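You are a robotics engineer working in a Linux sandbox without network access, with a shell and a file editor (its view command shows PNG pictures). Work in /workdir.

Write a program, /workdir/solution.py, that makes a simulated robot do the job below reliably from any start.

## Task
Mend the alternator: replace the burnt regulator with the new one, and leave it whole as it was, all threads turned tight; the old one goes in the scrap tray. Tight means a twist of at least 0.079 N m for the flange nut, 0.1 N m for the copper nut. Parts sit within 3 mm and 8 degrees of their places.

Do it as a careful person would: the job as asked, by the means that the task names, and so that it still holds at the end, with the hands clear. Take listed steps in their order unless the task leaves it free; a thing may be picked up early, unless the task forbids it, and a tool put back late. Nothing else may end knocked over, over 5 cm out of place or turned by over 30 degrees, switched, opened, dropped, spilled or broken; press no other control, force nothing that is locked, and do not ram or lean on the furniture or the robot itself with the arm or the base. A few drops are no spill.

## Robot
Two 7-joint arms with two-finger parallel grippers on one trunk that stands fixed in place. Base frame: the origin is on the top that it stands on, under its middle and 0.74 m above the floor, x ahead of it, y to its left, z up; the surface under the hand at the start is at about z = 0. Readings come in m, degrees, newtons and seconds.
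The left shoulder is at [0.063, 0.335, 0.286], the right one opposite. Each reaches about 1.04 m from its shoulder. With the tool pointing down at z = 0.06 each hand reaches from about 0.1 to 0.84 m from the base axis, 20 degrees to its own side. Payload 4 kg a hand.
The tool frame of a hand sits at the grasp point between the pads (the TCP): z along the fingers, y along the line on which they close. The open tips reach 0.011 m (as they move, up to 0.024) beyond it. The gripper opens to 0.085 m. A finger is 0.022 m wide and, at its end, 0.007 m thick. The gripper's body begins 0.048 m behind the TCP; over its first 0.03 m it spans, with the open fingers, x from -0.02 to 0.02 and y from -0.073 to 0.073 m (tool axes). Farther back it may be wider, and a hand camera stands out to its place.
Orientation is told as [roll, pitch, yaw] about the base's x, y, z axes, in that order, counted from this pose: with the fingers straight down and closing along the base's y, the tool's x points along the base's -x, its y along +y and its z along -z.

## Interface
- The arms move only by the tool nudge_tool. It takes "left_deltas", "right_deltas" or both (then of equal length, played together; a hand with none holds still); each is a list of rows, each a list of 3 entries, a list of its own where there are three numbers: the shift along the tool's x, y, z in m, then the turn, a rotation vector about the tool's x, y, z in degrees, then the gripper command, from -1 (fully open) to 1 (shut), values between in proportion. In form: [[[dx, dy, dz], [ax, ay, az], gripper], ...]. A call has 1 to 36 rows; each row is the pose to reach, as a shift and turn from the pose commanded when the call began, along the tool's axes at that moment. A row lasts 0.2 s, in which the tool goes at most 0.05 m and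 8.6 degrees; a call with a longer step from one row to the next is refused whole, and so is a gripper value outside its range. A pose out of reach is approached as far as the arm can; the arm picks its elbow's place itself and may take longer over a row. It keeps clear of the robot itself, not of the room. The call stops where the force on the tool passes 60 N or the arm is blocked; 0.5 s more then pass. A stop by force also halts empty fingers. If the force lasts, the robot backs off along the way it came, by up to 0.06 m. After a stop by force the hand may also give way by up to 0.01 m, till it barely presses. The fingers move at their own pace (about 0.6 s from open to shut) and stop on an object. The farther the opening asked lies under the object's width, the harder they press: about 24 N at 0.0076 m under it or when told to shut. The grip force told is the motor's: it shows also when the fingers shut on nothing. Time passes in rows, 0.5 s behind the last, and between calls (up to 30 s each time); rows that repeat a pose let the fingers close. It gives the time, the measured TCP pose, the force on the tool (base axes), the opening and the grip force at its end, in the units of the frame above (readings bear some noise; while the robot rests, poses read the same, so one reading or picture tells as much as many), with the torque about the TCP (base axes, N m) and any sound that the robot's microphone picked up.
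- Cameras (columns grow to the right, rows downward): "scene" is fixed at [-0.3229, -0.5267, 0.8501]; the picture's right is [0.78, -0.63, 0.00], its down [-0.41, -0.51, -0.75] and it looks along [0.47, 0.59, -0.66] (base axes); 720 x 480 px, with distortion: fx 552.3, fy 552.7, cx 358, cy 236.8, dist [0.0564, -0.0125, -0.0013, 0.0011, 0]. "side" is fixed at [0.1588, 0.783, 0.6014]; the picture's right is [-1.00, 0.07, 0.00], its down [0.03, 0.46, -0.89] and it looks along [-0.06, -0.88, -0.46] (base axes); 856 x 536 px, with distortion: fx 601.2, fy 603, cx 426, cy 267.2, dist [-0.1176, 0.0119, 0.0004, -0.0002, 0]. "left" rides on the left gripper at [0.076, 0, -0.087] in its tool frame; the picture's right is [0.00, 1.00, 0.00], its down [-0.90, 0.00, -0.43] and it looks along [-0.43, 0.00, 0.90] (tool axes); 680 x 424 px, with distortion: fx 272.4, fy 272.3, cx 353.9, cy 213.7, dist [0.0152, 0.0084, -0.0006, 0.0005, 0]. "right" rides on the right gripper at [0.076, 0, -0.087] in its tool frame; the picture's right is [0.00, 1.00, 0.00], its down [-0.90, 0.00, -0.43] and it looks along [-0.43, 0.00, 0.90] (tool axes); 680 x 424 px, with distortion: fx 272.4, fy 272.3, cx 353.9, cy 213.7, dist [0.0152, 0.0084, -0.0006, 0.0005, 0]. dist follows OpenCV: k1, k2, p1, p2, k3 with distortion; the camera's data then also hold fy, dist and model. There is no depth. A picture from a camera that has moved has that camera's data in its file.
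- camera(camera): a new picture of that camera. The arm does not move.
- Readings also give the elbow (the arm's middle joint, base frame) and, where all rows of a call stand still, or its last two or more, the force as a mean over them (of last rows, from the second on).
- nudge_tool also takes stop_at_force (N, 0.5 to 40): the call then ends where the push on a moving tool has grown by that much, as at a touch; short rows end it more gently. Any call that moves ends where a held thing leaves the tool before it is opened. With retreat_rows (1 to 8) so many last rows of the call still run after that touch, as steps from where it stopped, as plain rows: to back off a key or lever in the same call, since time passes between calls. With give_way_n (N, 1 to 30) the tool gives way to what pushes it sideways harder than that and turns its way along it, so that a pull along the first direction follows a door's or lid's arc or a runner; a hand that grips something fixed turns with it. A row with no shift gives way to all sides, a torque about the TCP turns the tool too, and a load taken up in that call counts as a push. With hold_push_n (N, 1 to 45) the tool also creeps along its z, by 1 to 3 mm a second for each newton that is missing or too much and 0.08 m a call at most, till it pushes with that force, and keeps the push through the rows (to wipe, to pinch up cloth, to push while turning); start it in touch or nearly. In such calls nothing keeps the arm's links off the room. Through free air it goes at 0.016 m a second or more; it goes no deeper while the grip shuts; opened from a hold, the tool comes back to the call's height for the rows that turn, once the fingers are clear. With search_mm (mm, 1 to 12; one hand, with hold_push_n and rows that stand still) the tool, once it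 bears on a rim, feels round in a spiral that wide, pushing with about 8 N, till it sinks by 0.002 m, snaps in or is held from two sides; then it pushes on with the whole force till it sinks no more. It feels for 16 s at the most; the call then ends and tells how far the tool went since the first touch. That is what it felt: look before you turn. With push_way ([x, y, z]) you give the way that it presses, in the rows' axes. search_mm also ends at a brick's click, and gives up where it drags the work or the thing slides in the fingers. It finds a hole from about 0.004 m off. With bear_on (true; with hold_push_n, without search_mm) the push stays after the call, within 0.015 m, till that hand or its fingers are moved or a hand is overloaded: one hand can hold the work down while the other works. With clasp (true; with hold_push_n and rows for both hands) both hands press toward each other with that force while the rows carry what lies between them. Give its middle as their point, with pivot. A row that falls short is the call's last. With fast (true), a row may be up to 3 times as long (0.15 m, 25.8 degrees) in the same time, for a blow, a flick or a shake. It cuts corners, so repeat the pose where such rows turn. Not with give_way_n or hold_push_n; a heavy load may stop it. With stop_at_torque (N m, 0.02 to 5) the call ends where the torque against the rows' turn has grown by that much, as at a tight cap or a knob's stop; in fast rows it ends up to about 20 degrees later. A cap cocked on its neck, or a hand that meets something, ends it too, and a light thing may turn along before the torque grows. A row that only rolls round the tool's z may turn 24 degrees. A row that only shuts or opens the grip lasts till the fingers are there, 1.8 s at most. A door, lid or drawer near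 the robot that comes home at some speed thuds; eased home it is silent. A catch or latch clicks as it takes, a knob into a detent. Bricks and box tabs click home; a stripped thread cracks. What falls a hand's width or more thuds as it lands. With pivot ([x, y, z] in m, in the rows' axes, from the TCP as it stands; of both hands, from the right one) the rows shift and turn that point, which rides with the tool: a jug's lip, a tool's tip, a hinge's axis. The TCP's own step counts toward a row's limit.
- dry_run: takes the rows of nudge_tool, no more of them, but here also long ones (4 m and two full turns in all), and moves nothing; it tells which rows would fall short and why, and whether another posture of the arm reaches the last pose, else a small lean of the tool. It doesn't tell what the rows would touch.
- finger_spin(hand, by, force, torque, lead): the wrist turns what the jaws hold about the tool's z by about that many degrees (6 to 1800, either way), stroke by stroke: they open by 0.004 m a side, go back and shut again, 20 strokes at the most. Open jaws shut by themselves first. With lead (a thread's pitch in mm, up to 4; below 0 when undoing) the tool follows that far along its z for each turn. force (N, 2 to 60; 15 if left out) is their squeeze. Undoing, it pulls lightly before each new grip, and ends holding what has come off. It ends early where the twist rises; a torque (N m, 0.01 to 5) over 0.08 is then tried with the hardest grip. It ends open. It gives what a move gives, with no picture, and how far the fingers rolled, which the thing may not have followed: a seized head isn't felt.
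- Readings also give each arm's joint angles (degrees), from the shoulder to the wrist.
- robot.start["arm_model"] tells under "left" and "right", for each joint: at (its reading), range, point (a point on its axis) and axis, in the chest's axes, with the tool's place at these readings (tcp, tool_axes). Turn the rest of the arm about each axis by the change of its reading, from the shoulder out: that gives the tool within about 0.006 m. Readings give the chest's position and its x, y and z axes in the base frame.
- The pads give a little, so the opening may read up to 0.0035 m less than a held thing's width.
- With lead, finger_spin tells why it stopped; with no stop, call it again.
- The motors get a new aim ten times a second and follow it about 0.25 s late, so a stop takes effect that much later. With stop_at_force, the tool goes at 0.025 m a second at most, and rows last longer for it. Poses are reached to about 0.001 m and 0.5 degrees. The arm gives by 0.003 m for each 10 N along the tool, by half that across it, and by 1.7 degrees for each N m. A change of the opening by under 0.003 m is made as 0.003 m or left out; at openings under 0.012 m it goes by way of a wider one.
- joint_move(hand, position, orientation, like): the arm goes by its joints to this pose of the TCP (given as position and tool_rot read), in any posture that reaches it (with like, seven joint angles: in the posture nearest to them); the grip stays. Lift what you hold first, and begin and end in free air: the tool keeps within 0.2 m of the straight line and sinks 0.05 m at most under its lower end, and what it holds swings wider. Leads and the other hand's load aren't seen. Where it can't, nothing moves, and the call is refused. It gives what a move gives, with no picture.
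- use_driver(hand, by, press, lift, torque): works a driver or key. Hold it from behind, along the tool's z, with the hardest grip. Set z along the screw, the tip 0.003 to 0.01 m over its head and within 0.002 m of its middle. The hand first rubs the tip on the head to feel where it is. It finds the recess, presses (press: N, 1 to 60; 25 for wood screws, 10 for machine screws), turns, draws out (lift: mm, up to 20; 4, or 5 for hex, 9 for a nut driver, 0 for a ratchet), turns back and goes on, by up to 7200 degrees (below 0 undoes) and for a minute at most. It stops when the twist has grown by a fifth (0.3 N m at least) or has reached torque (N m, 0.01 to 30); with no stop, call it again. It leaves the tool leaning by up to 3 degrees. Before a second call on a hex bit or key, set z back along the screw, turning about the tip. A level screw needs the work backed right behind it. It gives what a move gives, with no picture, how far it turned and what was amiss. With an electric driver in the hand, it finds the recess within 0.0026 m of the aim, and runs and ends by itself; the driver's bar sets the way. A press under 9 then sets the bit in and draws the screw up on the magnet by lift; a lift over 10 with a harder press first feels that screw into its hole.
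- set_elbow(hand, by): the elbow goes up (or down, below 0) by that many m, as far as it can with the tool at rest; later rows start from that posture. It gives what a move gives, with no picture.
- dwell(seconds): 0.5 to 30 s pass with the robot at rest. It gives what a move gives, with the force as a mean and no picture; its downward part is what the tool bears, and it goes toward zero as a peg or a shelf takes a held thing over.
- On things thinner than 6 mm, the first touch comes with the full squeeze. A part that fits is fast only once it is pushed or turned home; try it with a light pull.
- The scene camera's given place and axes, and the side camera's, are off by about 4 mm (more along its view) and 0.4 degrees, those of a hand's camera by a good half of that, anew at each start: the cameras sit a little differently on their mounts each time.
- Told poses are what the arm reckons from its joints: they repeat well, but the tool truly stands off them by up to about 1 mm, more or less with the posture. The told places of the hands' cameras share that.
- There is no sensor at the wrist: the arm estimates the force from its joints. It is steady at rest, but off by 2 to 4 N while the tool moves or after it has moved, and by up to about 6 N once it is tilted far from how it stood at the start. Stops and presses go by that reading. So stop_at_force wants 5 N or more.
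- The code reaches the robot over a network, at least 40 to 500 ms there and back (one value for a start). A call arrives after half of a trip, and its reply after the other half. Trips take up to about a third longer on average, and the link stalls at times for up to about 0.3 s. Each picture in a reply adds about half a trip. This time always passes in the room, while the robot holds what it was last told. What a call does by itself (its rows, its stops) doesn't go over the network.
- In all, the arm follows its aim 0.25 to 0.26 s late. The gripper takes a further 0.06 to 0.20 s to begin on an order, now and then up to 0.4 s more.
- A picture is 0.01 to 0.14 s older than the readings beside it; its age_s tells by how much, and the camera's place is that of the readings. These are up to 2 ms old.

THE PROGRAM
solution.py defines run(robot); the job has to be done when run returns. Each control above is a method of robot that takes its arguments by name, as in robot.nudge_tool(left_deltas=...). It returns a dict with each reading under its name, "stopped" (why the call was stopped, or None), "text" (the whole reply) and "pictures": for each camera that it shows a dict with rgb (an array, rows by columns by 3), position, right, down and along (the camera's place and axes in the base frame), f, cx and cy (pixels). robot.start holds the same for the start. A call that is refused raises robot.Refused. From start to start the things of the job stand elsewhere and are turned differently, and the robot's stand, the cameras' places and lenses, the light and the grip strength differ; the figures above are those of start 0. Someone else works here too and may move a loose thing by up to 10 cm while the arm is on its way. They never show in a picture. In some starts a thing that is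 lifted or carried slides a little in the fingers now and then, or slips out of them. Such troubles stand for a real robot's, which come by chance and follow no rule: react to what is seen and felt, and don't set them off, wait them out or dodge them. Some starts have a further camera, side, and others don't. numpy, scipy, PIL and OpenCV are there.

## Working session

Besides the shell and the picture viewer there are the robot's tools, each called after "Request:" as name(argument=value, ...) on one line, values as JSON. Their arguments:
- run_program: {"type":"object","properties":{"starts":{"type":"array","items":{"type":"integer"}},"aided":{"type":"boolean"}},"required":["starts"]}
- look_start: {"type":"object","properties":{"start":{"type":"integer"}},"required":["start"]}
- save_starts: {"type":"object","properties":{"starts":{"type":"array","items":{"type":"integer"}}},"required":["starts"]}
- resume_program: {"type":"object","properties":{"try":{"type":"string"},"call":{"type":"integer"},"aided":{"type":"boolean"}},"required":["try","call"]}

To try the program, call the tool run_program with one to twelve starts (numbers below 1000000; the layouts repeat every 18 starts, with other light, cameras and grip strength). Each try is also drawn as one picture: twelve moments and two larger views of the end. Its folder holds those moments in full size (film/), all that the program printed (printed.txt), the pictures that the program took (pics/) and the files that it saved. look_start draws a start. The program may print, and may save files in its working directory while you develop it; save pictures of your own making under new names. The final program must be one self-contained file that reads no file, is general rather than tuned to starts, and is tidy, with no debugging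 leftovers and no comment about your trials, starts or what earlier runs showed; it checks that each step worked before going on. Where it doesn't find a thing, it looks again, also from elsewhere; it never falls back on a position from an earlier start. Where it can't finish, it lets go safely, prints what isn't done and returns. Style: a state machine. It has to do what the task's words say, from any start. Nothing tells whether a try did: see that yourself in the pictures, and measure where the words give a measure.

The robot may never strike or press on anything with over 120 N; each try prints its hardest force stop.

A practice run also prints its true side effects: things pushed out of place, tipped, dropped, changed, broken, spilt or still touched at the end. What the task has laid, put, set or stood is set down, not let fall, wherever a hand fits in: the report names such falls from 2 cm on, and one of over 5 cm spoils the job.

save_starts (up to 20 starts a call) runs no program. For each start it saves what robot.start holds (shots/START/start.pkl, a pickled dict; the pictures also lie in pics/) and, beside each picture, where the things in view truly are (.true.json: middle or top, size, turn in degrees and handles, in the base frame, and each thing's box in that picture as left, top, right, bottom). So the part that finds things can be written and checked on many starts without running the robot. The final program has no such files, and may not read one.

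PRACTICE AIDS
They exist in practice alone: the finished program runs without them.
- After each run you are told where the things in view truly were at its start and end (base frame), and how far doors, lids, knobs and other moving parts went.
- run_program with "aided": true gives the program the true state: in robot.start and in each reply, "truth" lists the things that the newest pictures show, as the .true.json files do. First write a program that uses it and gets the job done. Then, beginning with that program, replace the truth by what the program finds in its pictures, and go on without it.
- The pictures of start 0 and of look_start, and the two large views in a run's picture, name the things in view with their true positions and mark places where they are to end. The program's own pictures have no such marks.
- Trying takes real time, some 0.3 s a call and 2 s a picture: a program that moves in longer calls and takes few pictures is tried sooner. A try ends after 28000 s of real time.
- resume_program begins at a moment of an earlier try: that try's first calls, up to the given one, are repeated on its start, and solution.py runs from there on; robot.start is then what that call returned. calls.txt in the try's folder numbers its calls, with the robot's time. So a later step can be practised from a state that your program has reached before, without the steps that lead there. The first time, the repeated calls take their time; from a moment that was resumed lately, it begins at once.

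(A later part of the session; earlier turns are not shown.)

View /workdir/tmp/scenes0.png

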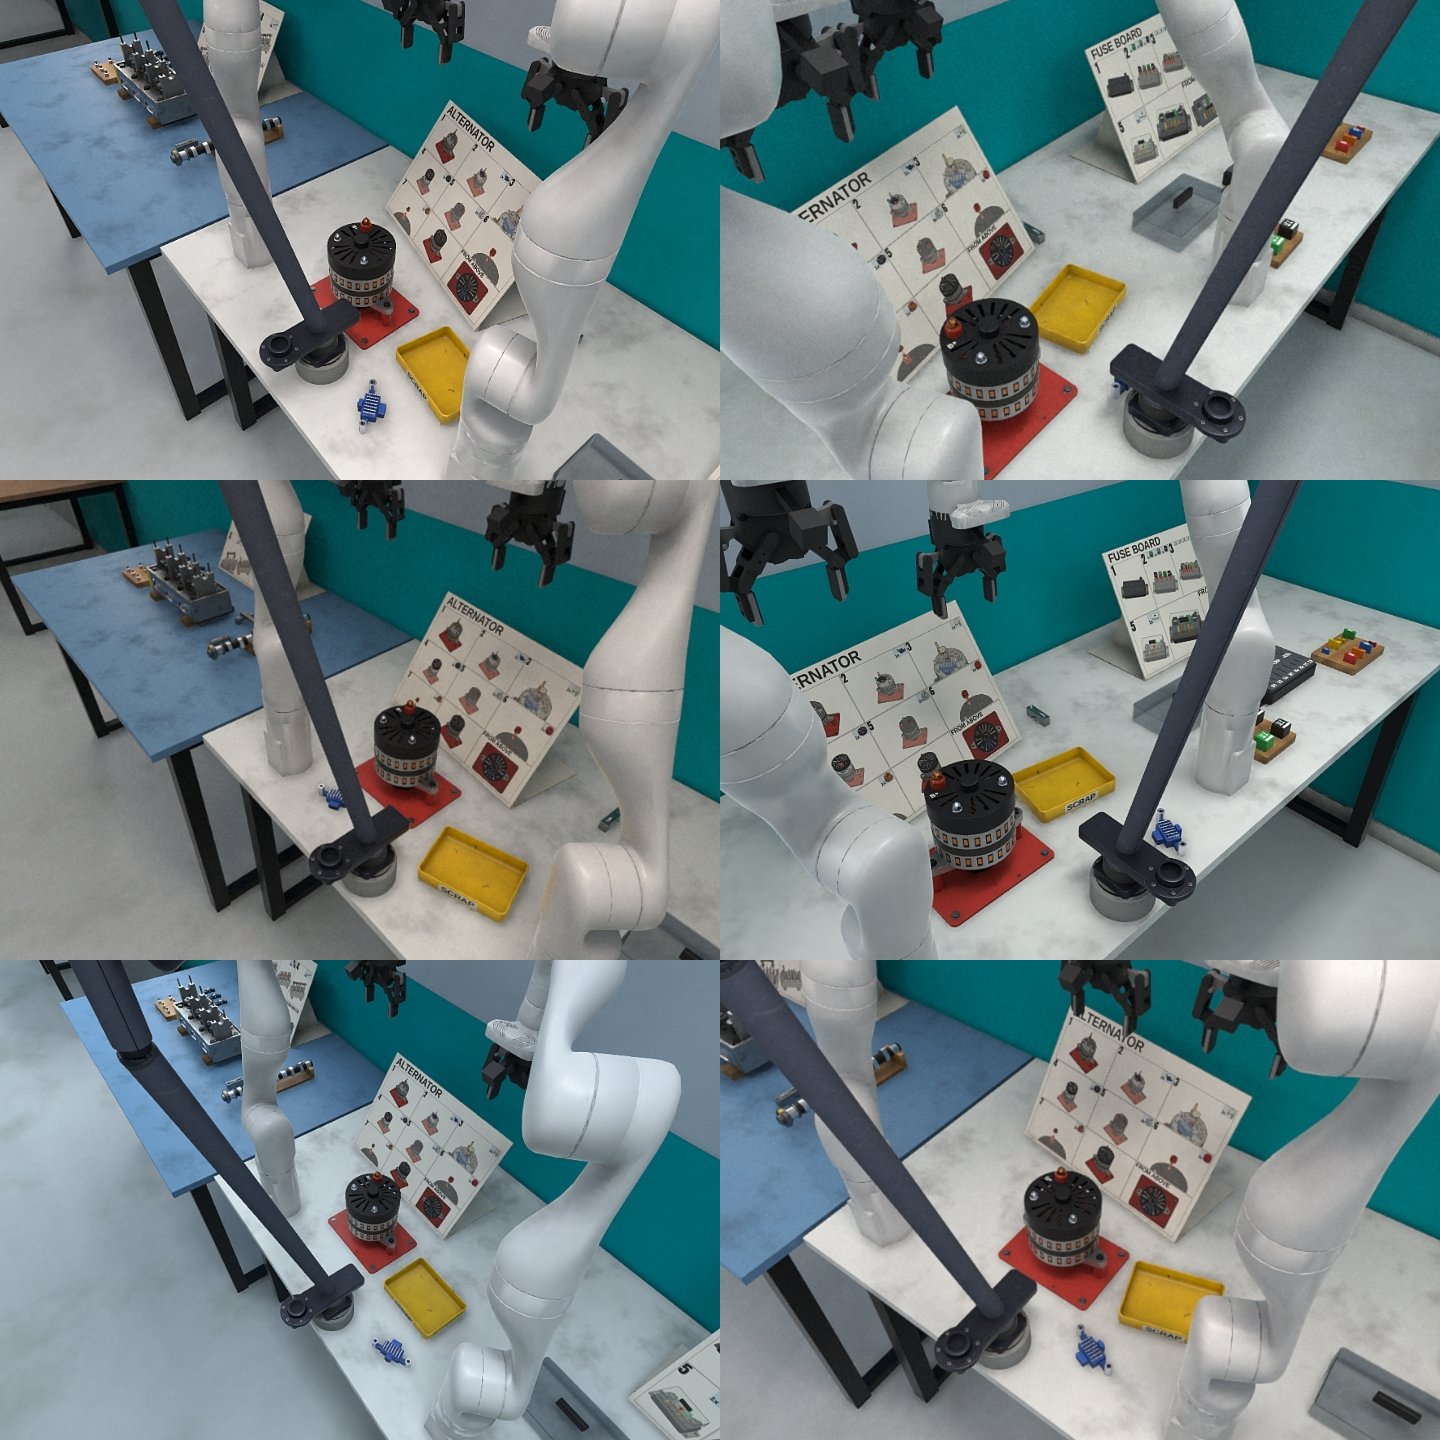

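View /workdir/tmp/scenes1.png

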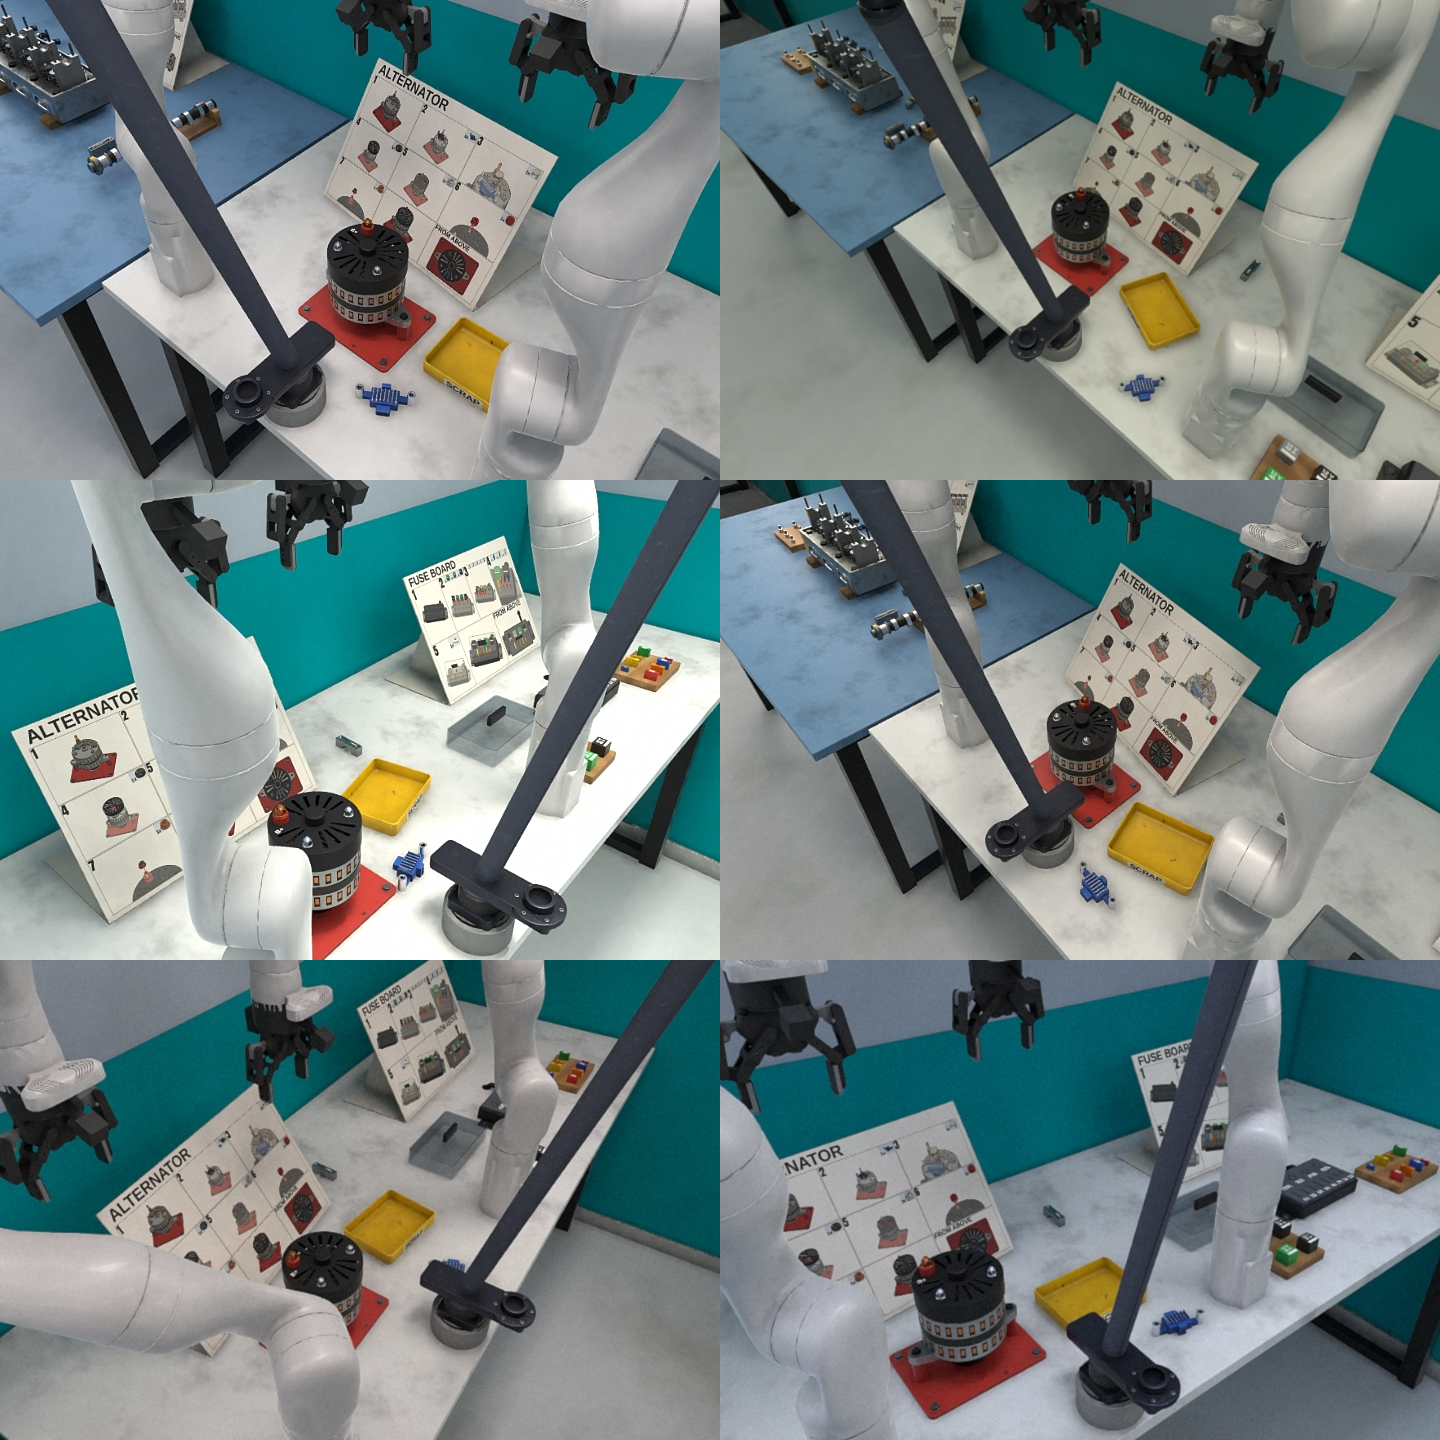

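View /workdir/tmp/scenes2.png

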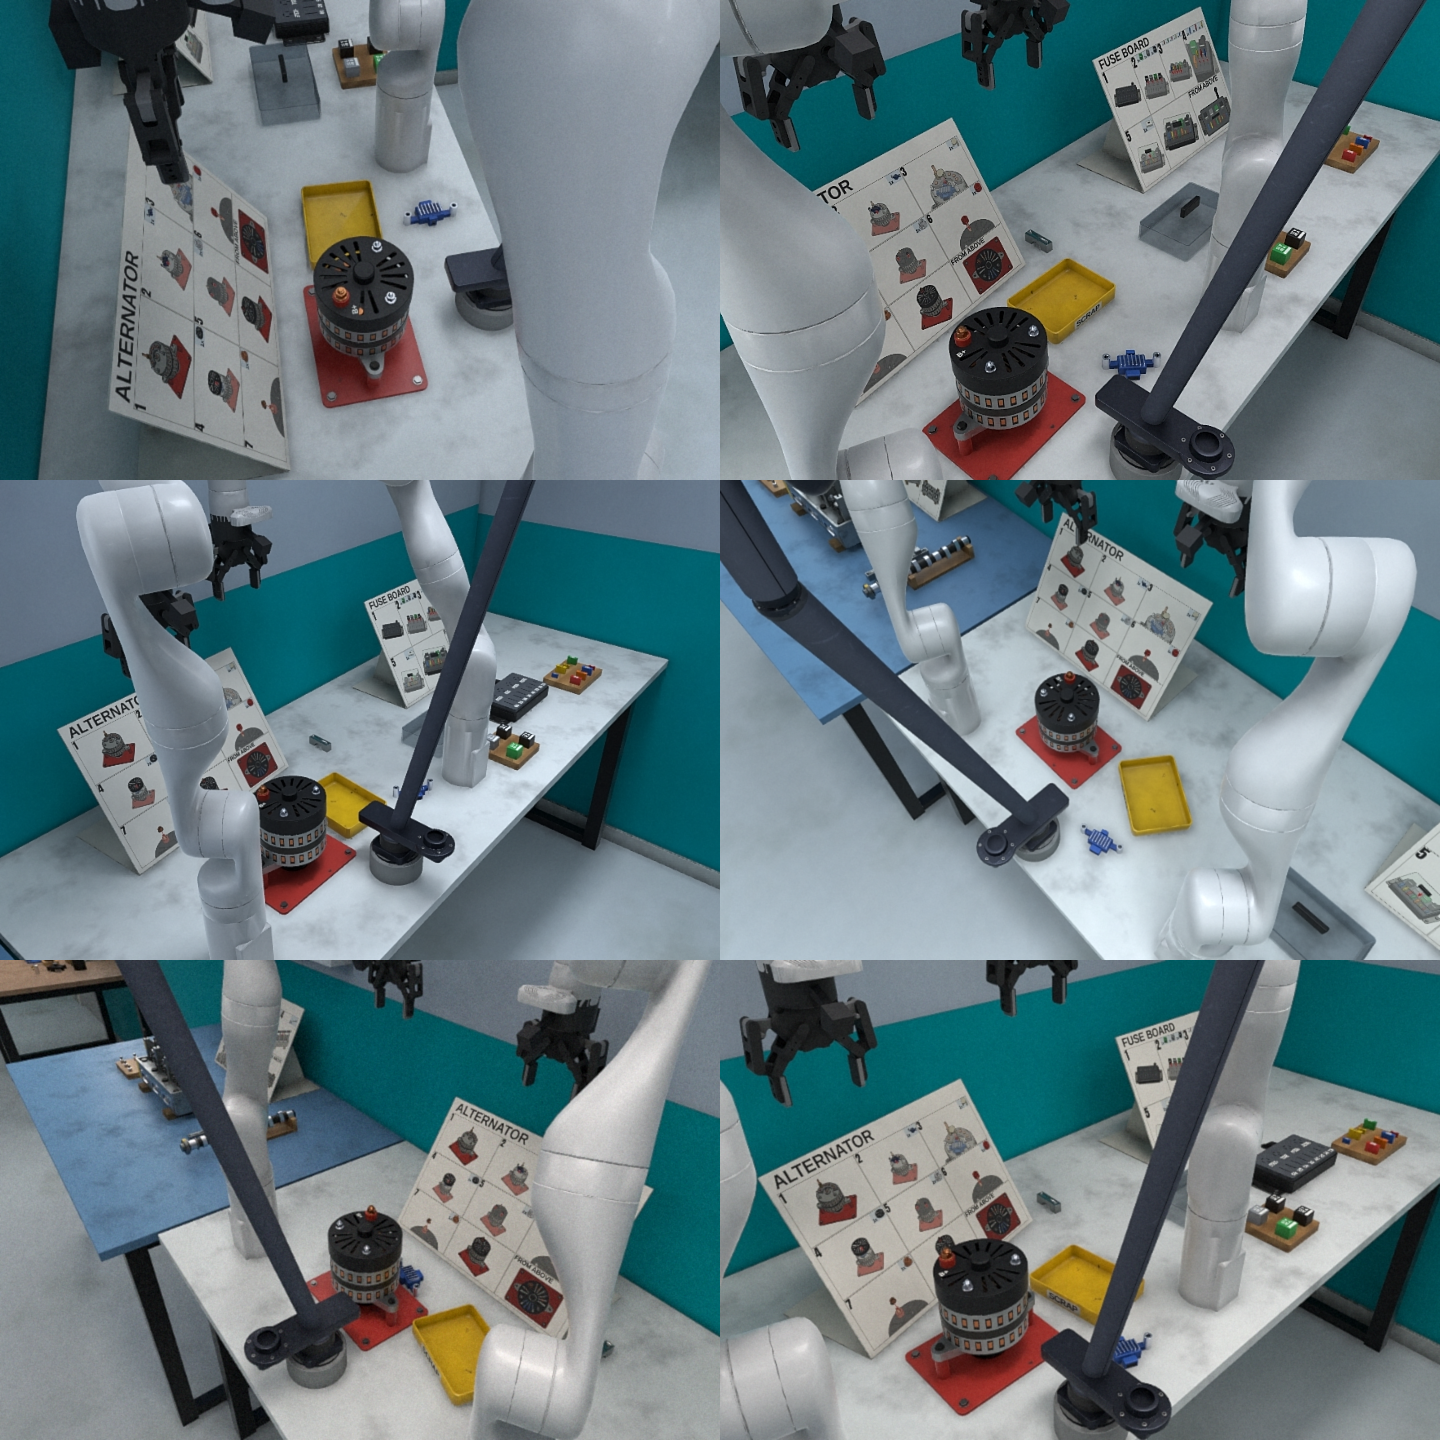

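```bash
cd /workdir; mkdir -p dev; cat > dev/lib0.py <<'EOF'
import math, json, time
import numpy as np, cv2
from scipy.spatial.transform import Rotation as Rot

R0 = np.diag([-1.0, 1.0, -1.0])
def rot_of(rpy):
    return Rot.from_euler('xyz', rpy, degrees=True).as_matrix() @ R0
def rpy_of(R):
    return Rot.from_matrix(R @ R0).as_euler('xyz', degrees=True)
def down(yaw, pitch=0.0, roll=0.0):
    return rot_of([roll, pitch, yaw])

class Arm:
    def __init__(s, robot, hand, reading):
        s.robot, s.hand = robot, hand
        s.r = reading
        s.p = np.array(reading[hand+'_position'], float)
        s.R = rot_of(reading[hand+'_tool_rot'])
        s.g = -1.0
    def sync(s, r=None):
        r = r or s.r
        s.r = r
        s.p = np.array(r[s.hand+'_position'], float)
        s.R = rot_of(r[s.hand+'_tool_rot'])
    def rows(s, p, R, g, step=0.04, astep=8.0, hold=0):
        d = s.R.T @ (np.asarray(p, float) - s.p)
        a = Rot.from_matrix(s.R.T @ R).as_rotvec(degrees=True)
        n = max(1, math.ceil(np.linalg.norm(d)/step), math.ceil(np.linalg.norm(a)/astep))
        rows = [[list(map(float, d*(i+1)/n)), list(map(float, a*(i+1)/n)), float(g)] for i in range(n)]
        return rows + [rows[-1]]*hold
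    def move(s, p=None, R=None, g=None, step=0.04, astep=8.0, hold=1, **kw):
        p = s.p if p is None else np.asarray(p, float)
        R = s.R if R is None else R
        g = s.g if g is None else g
        rows = s.rows(p, R, g, step, astep, hold)
        if len(rows) > 36:
            pm = (s.p+p)/2
            Rm = s.R @ Rot.from_rotvec(Rot.from_matrix(s.R.T@R).as_rotvec()/2).as_matrix()
            s.move(pm, Rm, g, step, astep, 0, **kw)
            return s.move(p, R, g, step, astep, hold, **kw)
        r = s.robot.nudge_tool(**{s.hand+'_deltas': rows}, **kw)
        s.g = g
        s.r = r
        if r['stopped']:
            s.sync(r)
        else:
            s.p, s.R = p.copy(), R.copy()
        return r
    def show(s, tag='', r=None):
        r = r or s.r
        h = s.hand
        print(f"[{r['clock']:.1f}] {tag} pos={r[h+'_position']} rot={r[h+'_tool_rot']} F={r[h+'_contact_force']} T={r[h+'_torque']} w={r[h+'_width']} gf={r[h+'_grasp_force']} q={r[h+'_joint angles']} stopped={r['stopped']} pics={list(r.get('pictures',{}))}")
EOF
cat > dev/mk.sh <<'EOF'
#!/bin/bash
# usage: mk.sh body.py
cat /workdir/dev/lib0.py "$1" > /workdir/solution.py
EOF
chmod +x dev/mk.sh
cat > dev/e1.py <<'EOF'

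def run(robot):
    s = robot.start
    print([k for k in s])
    print(s.get('truth'))
    L = Arm(robot,'left',s); Rr = Arm(robot,'right',s)
    r = Rr.move([0.35,-0.3,0.45]); Rr.show('park'); print(r['text']); print([k for k in r])
    # leaflet
    for (y,z,x) in [(0.047,0.30,0.33),(0.14,0.27,0.36),(-0.05,0.25,0.31)]:
        r = L.move([x,y,z], down(-16,-15)); L.show('leaf')
        if not r['pictures']: r = robot.camera(camera='left'); print(r['text'])
    r = L.move([0.2,0.07,0.35], down(0)); L.show('alt')
    r = L.move([0.17,0.07,0.24], down(0)); L.show('alt')
    if not r['pictures']: r = robot.camera(camera='left')
    r = L.move([0.15,0.07,0.24], down(-90)); L.show('alt')
    if not r['pictures']: r = robot.camera(camera='left')
    r = L.move([0.15,0.07,0.20], down(-90)); L.show('alt')
    if not r['pictures']: r = robot.camera(camera='left')
    r = L.move([0.3,0.3,0.4], down(0)); L.show('alt')
    r = Rr.move([0.1,-0.15,0.3], down(90)); Rr.show('reg')
    if not r['pictures']: r = robot.camera(camera='right')
    r = Rr.move([0.009,-0.135,0.15], down(128)); Rr.show('reg')
    if not r['pictures']: r = robot.camera(camera='right')
EOF
dev/mk.sh dev/e1.py
```

```text
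(no output)
```

Request:
run_program(starts=[0], aided=true)

```text
start 0: the program ran to its end; ended at 31 s after 19 calls; force stops 0; side effects: none; picture: runs/002_start0/film.png
truly, at the start (base frame, m): new regulator middle [0.009, -0.135, 0.012], turned 38.0 degrees; slip ring guard middle [0.148, 0.07, 0.146], turned -90.0 degrees; alternator cover middle [0.15, 0.07, 0.153], turned -90.0 degrees; insulating bush middle [0.185, 0.1, 0.167], turned -90.0 degrees; flange nut middle [0.124, 0.11, 0.165], turned -90.0 degrees; flange nut middle [0.124, 0.03, 0.165], turned -90.0 degrees; copper nut middle [0.185, 0.1, 0.177], turned -90.0 degrees; burnt regulator middle [0.117, 0.07, 0.146], turned -90.0 degrees; scrap top [0.154, -0.165, 0.004], turned -100.0 degrees; alternator leaflet middle [0.423, 0.047, 0.133], turned -106.0 degrees; bearing cap middle [0.385, -0.26, 0.01], turned -92.0 degrees
truly, at the end (base frame, m): new regulator middle [0.009, -0.135, 0.012], turned 38.0 degrees; slip ring guard middle [0.148, 0.07, 0.146], turned -90.0 degrees; alternator cover middle [0.15, 0.07, 0.153], turned -90.0 degrees; insulating bush middle [0.185, 0.1, 0.167], turned -90.0 degrees; flange nut middle [0.124, 0.11, 0.165], turned -90.0 degrees; flange nut middle [0.124, 0.03, 0.165], turned -90.0 degrees; copper nut middle [0.185, 0.1, 0.177], turned -90.0 degrees; burnt regulator middle [0.117, 0.07, 0.146], turned -90.0 degrees; scrap top [0.154, -0.165, 0.004], turned -100.0 degrees; scrap tray middle [0.154, -0.165, 0.015], turned -100.0 degrees; bearing cap middle [0.385, -0.26, 0.01], turned -92.0 degrees; clear lid middle [0.19, -0.495, 0.032], turned -90.0 degrees; alternator leaflet middle [0.423, 0.047, 0.133],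 turned -106.0 degrees
nts allow a turn about the tool's z of: [350.0, 0.0]
chest position: [-0.0001, 0.0001, 0.2859]
chest axes: [[1.0, -0.0001, 0.0], [0.0001, 1.0, 0.0], [0.0, 0.0, 1.0]]
['stopped', 'text', 'clock', 'left_position', 'left_tool_rot', 'left_contact_force', 'left_torque', 'left_width', 'left_grasp_force', 'left_joint angles', 'left_elbow', 'right_position', 'right_tool_rot', 'right_contact_force', 'right_torque', 'right_width', 'right_grasp_force', 'right_joint angles', 'right_elbow', "right joints allow a turn about the tool's z of", 'chest position', 'chest axes', 'truth', 'pictures']
[3.8] leaf pos=[0.3299, 0.0469, 0.3007] rot=[0.2, -15.0, -16.3] F=[0.8, -1.3, -0.2] T=[0.19, 0.22, 0.0] w=0.0852 gf=0.1 q=[39.5, 4.5, -15.0, 105.4, 12.3, 59.0, 136.6] stopped=None pics=[]
taken
[5.9] leaf pos=[0.3598, 0.1404, 0.2704] rot=[0.0, -15.1, -16.2] F=[-0.5, 0.1, -0.4] T=[0.12, -0.01, 0.13] w=0.0852 gf=0.0 q=[28.9, -0.4, -7.6, 116.3, 6.7, 50.2, 155.9] stopped=None pics=[]
taken
[8.5] leaf pos=[0.31, -0.0502, 0.2501] rot=[0.1, -15.0, -16.2] F=[-1.1, -0.2, -0.8] T=[-0.04, -0.06, -0.03] w=0.0852 gf=0.0 q=[51.9, 17.1, -15.8, 100.1, 19.8, 55.4, 119.4] stopped=None pics=[]
taken
[11.0] alt pos=[0.2001, 0.0705, 0.3501] rot=[0.0, -0.1, 0.0] F=[-0.6, -1.2, -1.3] T=[0.28, -0.12, -0.13] w=0.0852 gf=0.0 q=[44.8, -1.9, -15.9, 100.3, -0.4, 81.4, 119.3] stopped=None pics=[]
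[12.6] alt pos=[0.1696, 0.0706, 0.2403] rot=[0.1, -0.1, -0.1] F=[0.2, 1.0, 0.8] T=[0.09, 0.07, 0.06] w=0.0852 gf=0.2 q=[47.5, 2.0, -20.0, 118.1, 0.9, 60.2, 112.2] stopped=None pics=[]
[17.8] alt pos=[0.1503, 0.07, 0.24] rot=[-0.1, -0.1, -90.1] F=[0.2, -0.2, 0.1] T=[0.25, 0.14, 0.02] w=0.0852 gf=0.0 q=[-4.3, 17.6, -89.8, 118.0, 19.7, 63.2, 175.5] stopped=None pics=[]
[19.5] alt pos=[0.1499, 0.0706, 0.2004] rot=[-0.1, -0.1, -90.1] F=[-0.4, -0.4, 1.1] T=[0.09, -0.06, -0.03] w=0.0852 gf=0.1 q=[4.1, 24.3, -85.6, 123.1, 28.7, 58.3, 164.8] stopped=None pics=[]
[23.5] alt pos=[0.3005, 0.3002, 0.4] rot=[-0.3, 0.0, -0.1] F=[0.2, -2.4, -0.2] T=[0.36, 0.24, -0.01] w=0.0852 gf=0.0 q=[-73.8, 31.4, -124.3, 96.9, 25.8, 100.6, 130.5] stopped=None pics=[]
[27.5] reg pos=[0.0997, -0.1502, 0.3003] rot=[-0.1, -0.1, 89.9] F=[-0.6, -1.2, -0.3] T=[0.15, -0.04, -0.08] w=0.0852 gf=0.1 q=[136.9, -25.2, 36.0, 122.2, 14.9, 78.9, 163.5] stopped=None pics=[]
[29.9] reg pos=[0.0255, -0.1394, 0.1781] rot=[-0.1, 0.1, 120.8] F=[-0.6, 0.3, 0.2] T=[-0.17, -0.17, -0.06] w=0.0852 gf=0.3 q=[175.7, -15.7, 63.6, 139.7, 18.8, 49.1, 175.3] stopped=None pics=[]
```

```bash
cd /workdir/runs/002_start0; ls -R . | head -60; cat calls.txt; cut -c1-600 printed.txt | head -40
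```

```text
.:
calls.txt
film
film.png
pics
printed.txt
solution.py

./film:
00_0s.png
01_6s.png
02_6s.png
03_11s.png
04_11s.png
05_18s.png
06_18s.png
07_24s.png
08_24s.png
09_30s.png
10_30s.png
11_31s.png

./pics:
000_left.json
000_left.png
000_right.json
000_right.png
000_scene.json
000_scene.png
000_side.json
000_side.png
003_left.json
003_left.png
006_left.json
006_left.png
008_left.json
008_left.png
012_left.json
012_left.png
015_left.json
015_left.png
017_left.json
017_left.png
021_right.json
021_right.png
024_right.json
024_right.png
1 1.7 s nudge_tool
2 3.8 s nudge_tool
3 4.1 s camera
4 5.9 s nudge_tool
5 6.2 s camera
6 8.5 s nudge_tool
7 8.8 s camera
8 11.0 s nudge_tool
9 12.6 s nudge_tool
10 12.9 s camera
11 17.8 s nudge_tool
12 18.1 s camera
13 19.5 s nudge_tool
14 19.8 s camera
15 23.5 s nudge_tool
16 27.5 s nudge_tool
17 27.8 s camera
18 29.9 s nudge_tool
19 30.2 s camera
['stopped', 'text', 'clock', 'left_position', 'left_tool_rot', 'left_contact_force', 'left_torque', 'left_width', 'left_grasp_force', 'left_joint angles', 'left_elbow', 'right_position', 'right_tool_rot', 'right_contact_force', 'right_torque', 'right_width', 'right_grasp_force', 'right_joint angles', 'right_elbow', 'chest position', 'chest axes', 'truth', 'pictures', 'arm_model']
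[{'name': 'new regulator', 'centre': [0.009, -0.135, 0.012], 'size': [0.093, 0.046, 0.024], 'yaw': 38.0, 'tilt': 0, 'foot_top_z': [0.0, 0.024]}, {'name': 'slip ring guard', 'centre': [0.148, 0.07, 0.146], 'size': [0.025, 0.03, 0.023], 'yaw': -90.0, 'tilt': 0, 'foot_top_z': [0.134, 0.157]}, {'name': 'alternator cover', 'centre': [0.15, 0.07, 0.153], 'size': [0.129, 0.129, 0.048], 'yaw': -90.0, 'tilt': 0, 'foot_top_z': [0.129, 0.177]}, {'name': 'insulating bush', 'centre': [0.185, 0.1, 0.167], 'size': [0.021, 0.021, 0.012], 'yaw': -90.0, 'tilt': 0, 'foot_top_z': [0.161, 0.173]}, {'name': 'flange
[1.7] park pos=[0.3499, -0.3002, 0.4506] rot=[0.1, 0.0, 0.1] F=[-0.2, 1.4, -0.3] T=[-0.06, -0.03, 0.22] w=0.0852 gf=0.1 q=[0.6, -2.4, -4.6, 82.5, -0.3, 99.9, 174.8] stopped=None pics=[]
clock: 1.7
left_position: [0.3484, 0.1413, 0.4583]
left_tool_rot: [0.0, 0.0, 0.1]
left_contact_force: [0.2, 0.3, 0.0]
left_torque: [-0.04, 0.04, -0.04]
left_width: 0.0852
left_grasp_force: 0.0
left_joint angles: [29.1, 5.1, -4.4, 73.3, 0.4, 101.5, 146.5]
left_elbow: [0.095, 0.317, 0.7051]
right_position: [0.3499, -0.3002, 0.4506]
right_tool_rot: [0.1, 0.0, 0.1]
right_contact_force: [-0.2, 1.4, -0.3]
right_torque: [-0.06, -0.03, 0.22]
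right_width: 0.0852
right_grasp_force: 0.1
right_joint angles: [0.6, -2.4, -4.6, 82.5, -0.3, 99.9, 174.8]
right_elbow: [0.042, -0.3359, 0.706]
right joints allow a turn about the tool's z of: [350.0, 0.0]
chest position: [-0.0001, 0.0001, 0.2859]
chest axes: [[1.0, -0.0001, 0.0], [0.0001, 1.0, 0.0], [0.0, 0.0, 1.0]]
['stopped', 'text', 'clock', 'left_position', 'left_tool_rot', 'left_contact_force', 'left_torque', 'left_width', 'left_grasp_force', 'left_joint angles', 'left_elbow', 'right_position', 'right_tool_rot', 'right_contact_force', 'right_torque', 'right_width', 'right_grasp_force', 'right_joint angles', 'right_elbow', "right joints allow a turn about the tool's z of", 'chest position', 'chest axes', 'truth', 'pictures']
[3.8] leaf pos=[0.3299, 0.0469, 0.3007] rot=[0.2, -15.0, -16.3] F=[0.8, -1.3, -0.2] T=[0.19, 0.22, 0.0] w=0.0852 gf=0.1 q=[39.5, 4.5, -15.0, 105.4, 12.3, 59.0, 136.6] stopped=None pics=[]
taken
[5.9] leaf pos=[0.3598, 0.1404, 0.2704] rot=[0.0, -15.1, -16.2] F=[-0.5, 0.1, -0.4] T=[0.12, -0.01, 0.13] w=0.0852 gf=0.0 q=[28.9, -0.4, -7.6, 116.3, 6.7, 50.2, 155.9] stopped=None pics=[]
taken
[8.5] leaf pos=[0.31, -0.0502, 0.2501] rot=[0.1, -15.0, -16.2] F=[-1.1, -0.2, -0.8] T=[-0.04, -0.06, -0.03] w=0.0852 gf=0.0 q=[51.9, 17.1, -15.8, 100.1, 19.8, 55.4, 119.4] stopped=None pics=[]
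taken
[11.0] alt pos=[0.2001, 0.0705, 0.3501] rot=[0.0, -0.1, 0.0] F=[-0.6, -1.2, -1.3] T=[0.28, -0.12, -0.13] w=0.0852 gf=0.0 q=[44.8, -1.9, -15.9, 100.3, -0.4, 81.4, 119.3] stopped=None pics=[]
[12.6] alt pos=[0.1696, 0.0706, 0.2403] rot=[0.1, -0.1, -0.1] F=[0.2, 1.0, 0.8] T=[0.09, 0.07, 0.06] w=0.0852 gf=0.2 q=[47.5, 2.0, -20.0, 118.1, 0.9, 60.2, 112.2] stopped=None pics=[]
[17.8] alt pos=[0.1503, 0.07, 0.24] rot=[-0.1, -0.1, -90.1] F=[0.2, -0.2, 0.1] T=[0.25, 0.14, 0.02] w=0.0852 gf=0.0 q=[-4.3, 17.6, -89.8, 118.0, 19.7, 63.2, 175.5] stopped=None pics=[]
[19.5] alt pos=[0.1499, 0.0706, 0.2004] rot=[-0.1, -0.1, -90.1] F=[-0.4, -0.4, 1.1] T=[0.09, -0.06, -0.03] w=0.0852 gf=0.1 q=[4.1, 24.3, -85.6, 123.1, 28.7, 58.3, 164.8] stopped=None pics=[]
[23.5] alt pos=[0.3005, 0.3002, 0.4] rot=[-0.3, 0.0, -0.1] F=[0.2, -2.4, -0.2] T=[0.36, 0.24, -0.01] w=0.0852 gf=0.0 q=[-73.8, 31.4, -124.3, 96.9, 25.8, 100.6, 130.5] stopped=None pics=[]
[27.5] reg pos=[0.0997, -0.1502, 0.3003] rot=[-0.1, -0.1, 89.9] F=[-0.6, -1.2, -0.3] T=[0.15, -0.04, -0.08] w=0.0852 gf=0.1 q=[136.9, -25.2, 36.0, 122.2, 14.9, 78.9, 163.5] stopped=None pics=[]
[29.9] reg pos=[0.0255, -0.1394, 0.1781] rot=[-0.1, 0.1, 120.8] F=[-0.6, 0.3, 0.2] T=[-0.17, -0.17, -0.06] w=0.0852 gf=0.3 q=[175.7, -15.7, 63.6, 139.7, 18.8, 49.1, 175.3] stopped=None pics=[]
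```

```bash
cd /workdir; cat > dev/mont.py <<'EOF'
import sys,cv2,numpy as np
# usage: mont.py out cols scale [crop=x0,y0,x1,y1] [rot] files...
out,cols,scale=sys.argv[1],int(sys.argv[2]),float(sys.argv[3])
fs=sys.argv[4:]; crop=None; rot=False; gam=1.0
while fs and (fs[0].startswith('crop=') or fs[0]=='rot' or fs[0].startswith('gam=')):
    if fs[0]=='rot': rot=True
    elif fs[0].startswith('gam='): gam=float(fs[0][4:])
    else: crop=list(map(int,fs[0][5:].split(',')))
    fs=fs[1:]
ims=[]
for f in fs:
    im=cv2.imread(f)
    if crop: im=im[crop[1]:crop[3],crop[0]:crop[2]]
    if rot: im=im[::-1,::-1]
    if gam!=1: im=(255*(im/255.)**gam).astype(np.uint8)
    im=cv2.resize(im,None,fx=scale,fy=scale,interpolation=cv2.INTER_CUBIC if scale>1 else cv2.INTER_AREA)
    p=f.split('/')
    cv2.putText(im,(p[-3][:14]+' ' if len(p)>2 else '')+p[-1][:-4],(3,14),0,0.45,(0,255,255),1)
    ims.append(im)
h=max(i.shape[0] for i in ims); w=max(i.shape[1] for i in ims)
rows=(len(ims)+cols-1)//cols
M=np.zeros((rows*h,cols*w,3),np.uint8)
for k,i in enumerate(ims): M[k//cols*h:k//cols*h+i.shape[0],k%cols*w:k%cols*w+i.shape[1]]=i
cv2.imwrite(out,M)
EOF
P=runs/002_start0/pics; python3 dev/mont.py tmp/a.png 1 2 rot $P/003_left.png $P/006_left.png;  python3 dev/mont.py tmp/b.png 2 1.2 $P/012_left.png $P/015_left.png $P/017_left.png $P/021_right.png $P/024_right.png $P/008_left.png
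```

```text
(no output)
```

View /workdir/tmp/a.png

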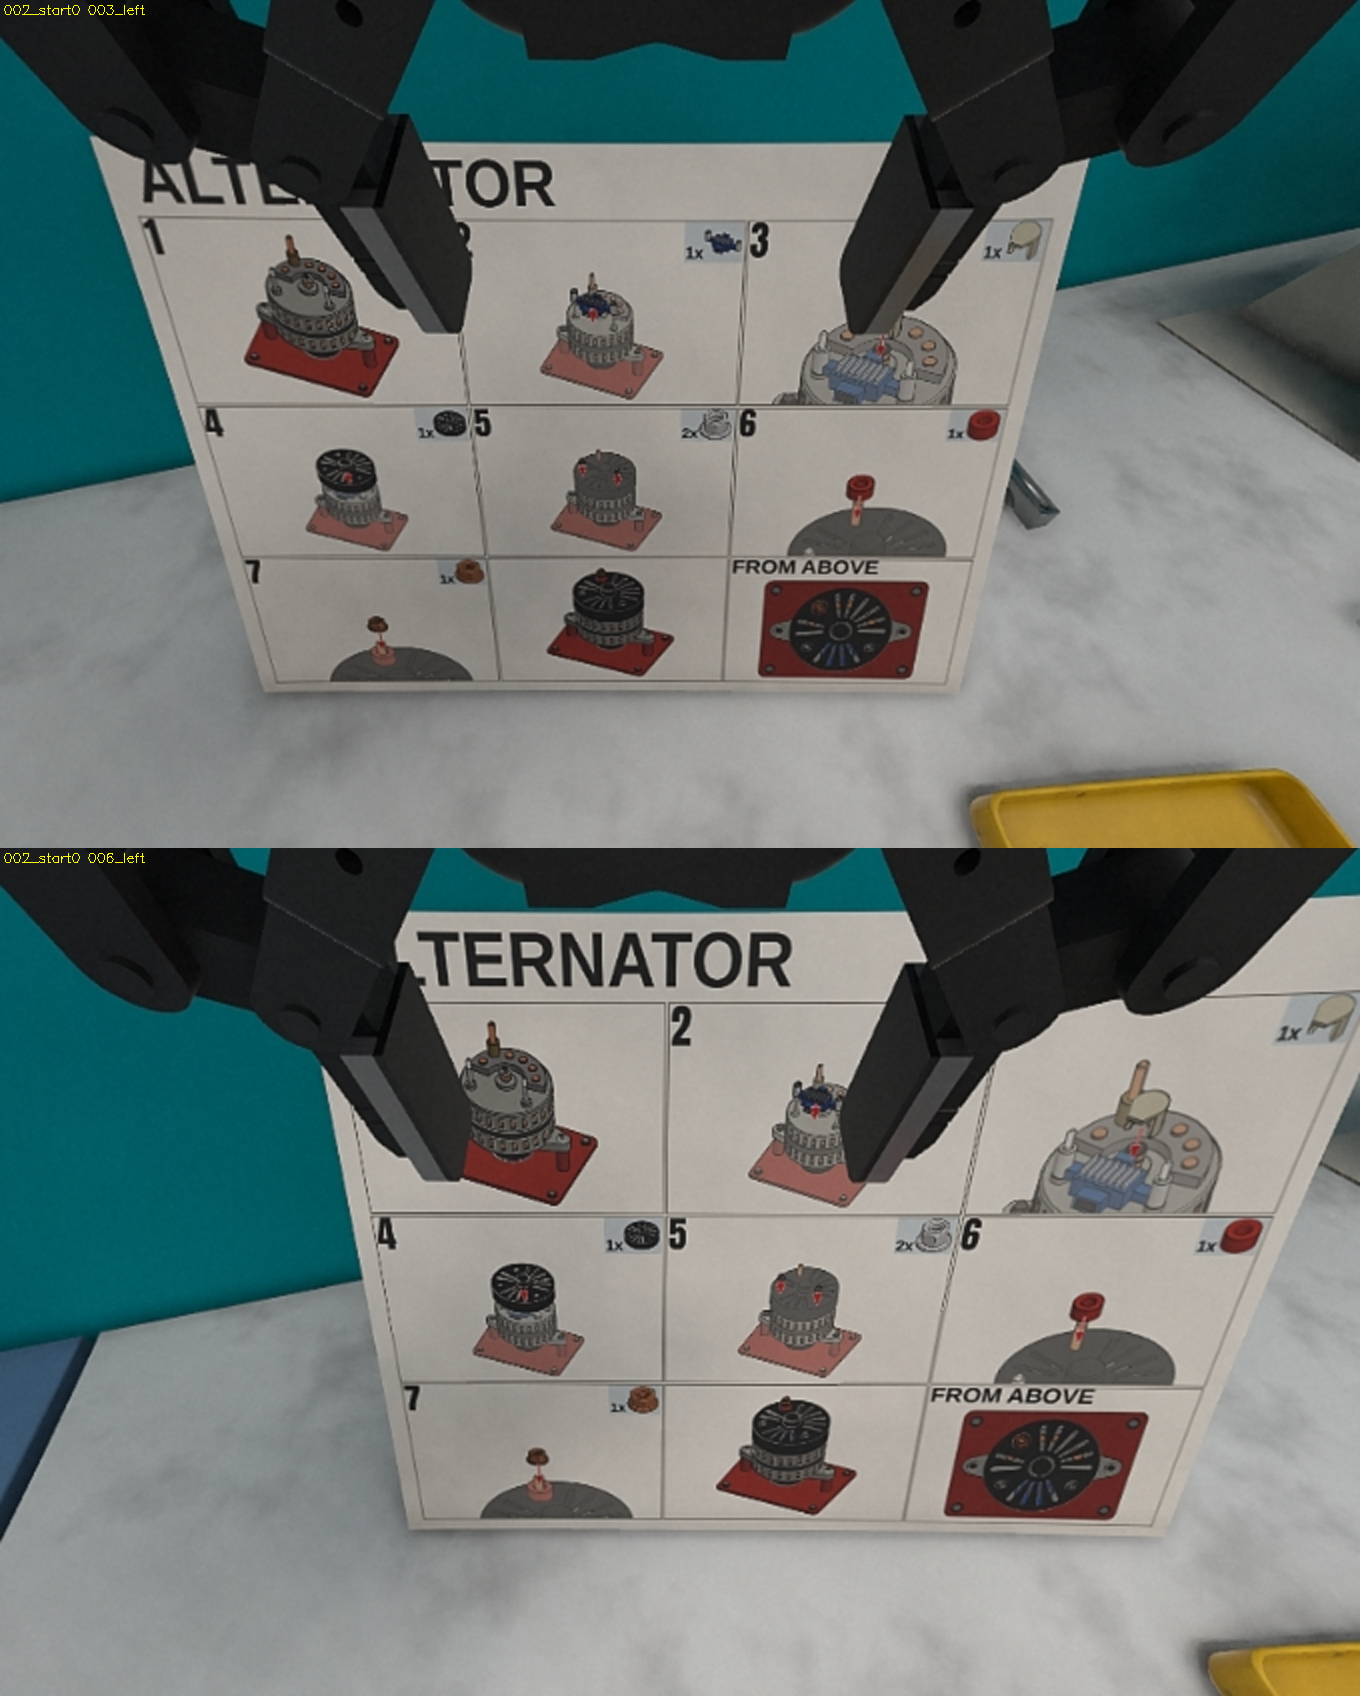

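View /workdir/tmp/b.png

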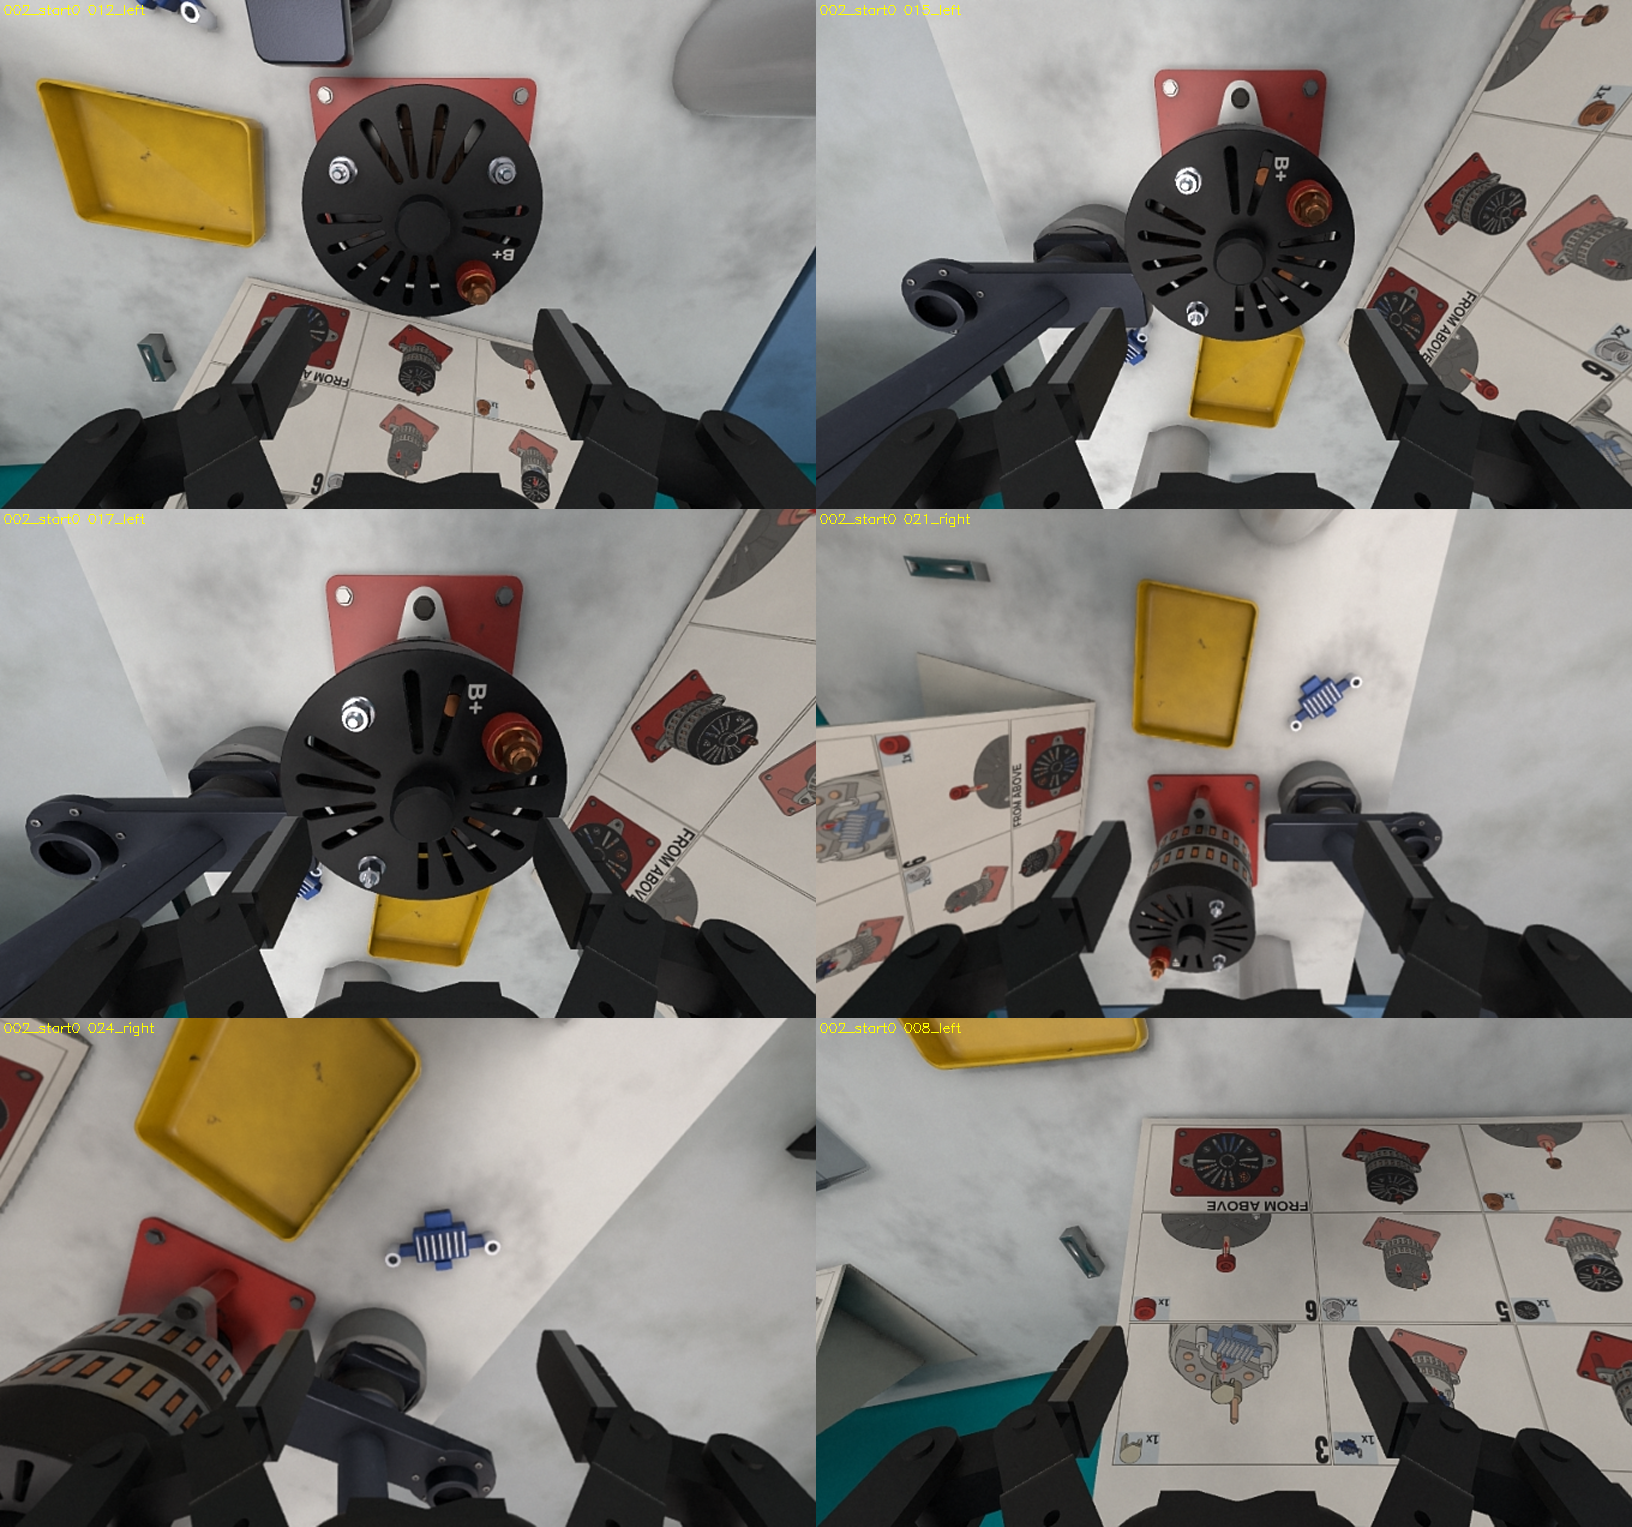

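```bash
cd /workdir; cat >> dev/lib0.py <<'EOF'

def tr(r, name, k=0):
    ts = [t for t in r.get('truth', []) if t['name'] == name]
    return ts[k] if len(ts) > k else None
def ptr(r, *names):
    for t in r.get('truth', []):
        if not names or t['name'] in names:
            print('    TRUTH', t['name'], t.get('centre', t.get('top')), t.get('yaw'), t.get('tilt'), t.get('foot_top_z'))
def grip(w):
    return float(np.clip(1 - 2*w/0.085, -1, 1))
def note(r):
    skip = ('left_','right_','chest','clock')
    print('    TEXT', [l for l in r['text'].split('\n') if not l.startswith(skip)])
EOF
cat > dev/e2.py <<'EOF'

def run(robot):
    s = robot.start
    L = Arm(robot,'left',s); Rr = Arm(robot,'right',s)
    r = Rr.move([0.35,-0.3,0.45])
    c = np.array([0.185,0.10,0.0])
    Y = 45
    L.move(c+[0,0,0.30], down(Y), g=grip(0.03)); L.show('above')
    r = robot.camera(camera='left')
    L.move(c+[0,0,0.225]); L.show('above')
    r = robot.camera(camera='left')
    r = L.move(c+[0,0,0.199], stop_at_force=8); L.show('at'); note(r)
    r = robot.camera(camera='left')
    r = L.move(g=1); L.show('shut'); note(r)
    r = robot.camera(camera='left'); ptr(r,'copper nut')
    r = robot.camera(camera='side')
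    for k in range(4):
        r = robot.finger_spin(hand='left', by=-360, force=40, lead=-1.25); L.sync(r); L.show('spin'); note(r)
        r = robot.camera(camera='left'); ptr(r,'copper nut')
EOF
dev/mk.sh dev/e2.py
```

```text
(no output)
```

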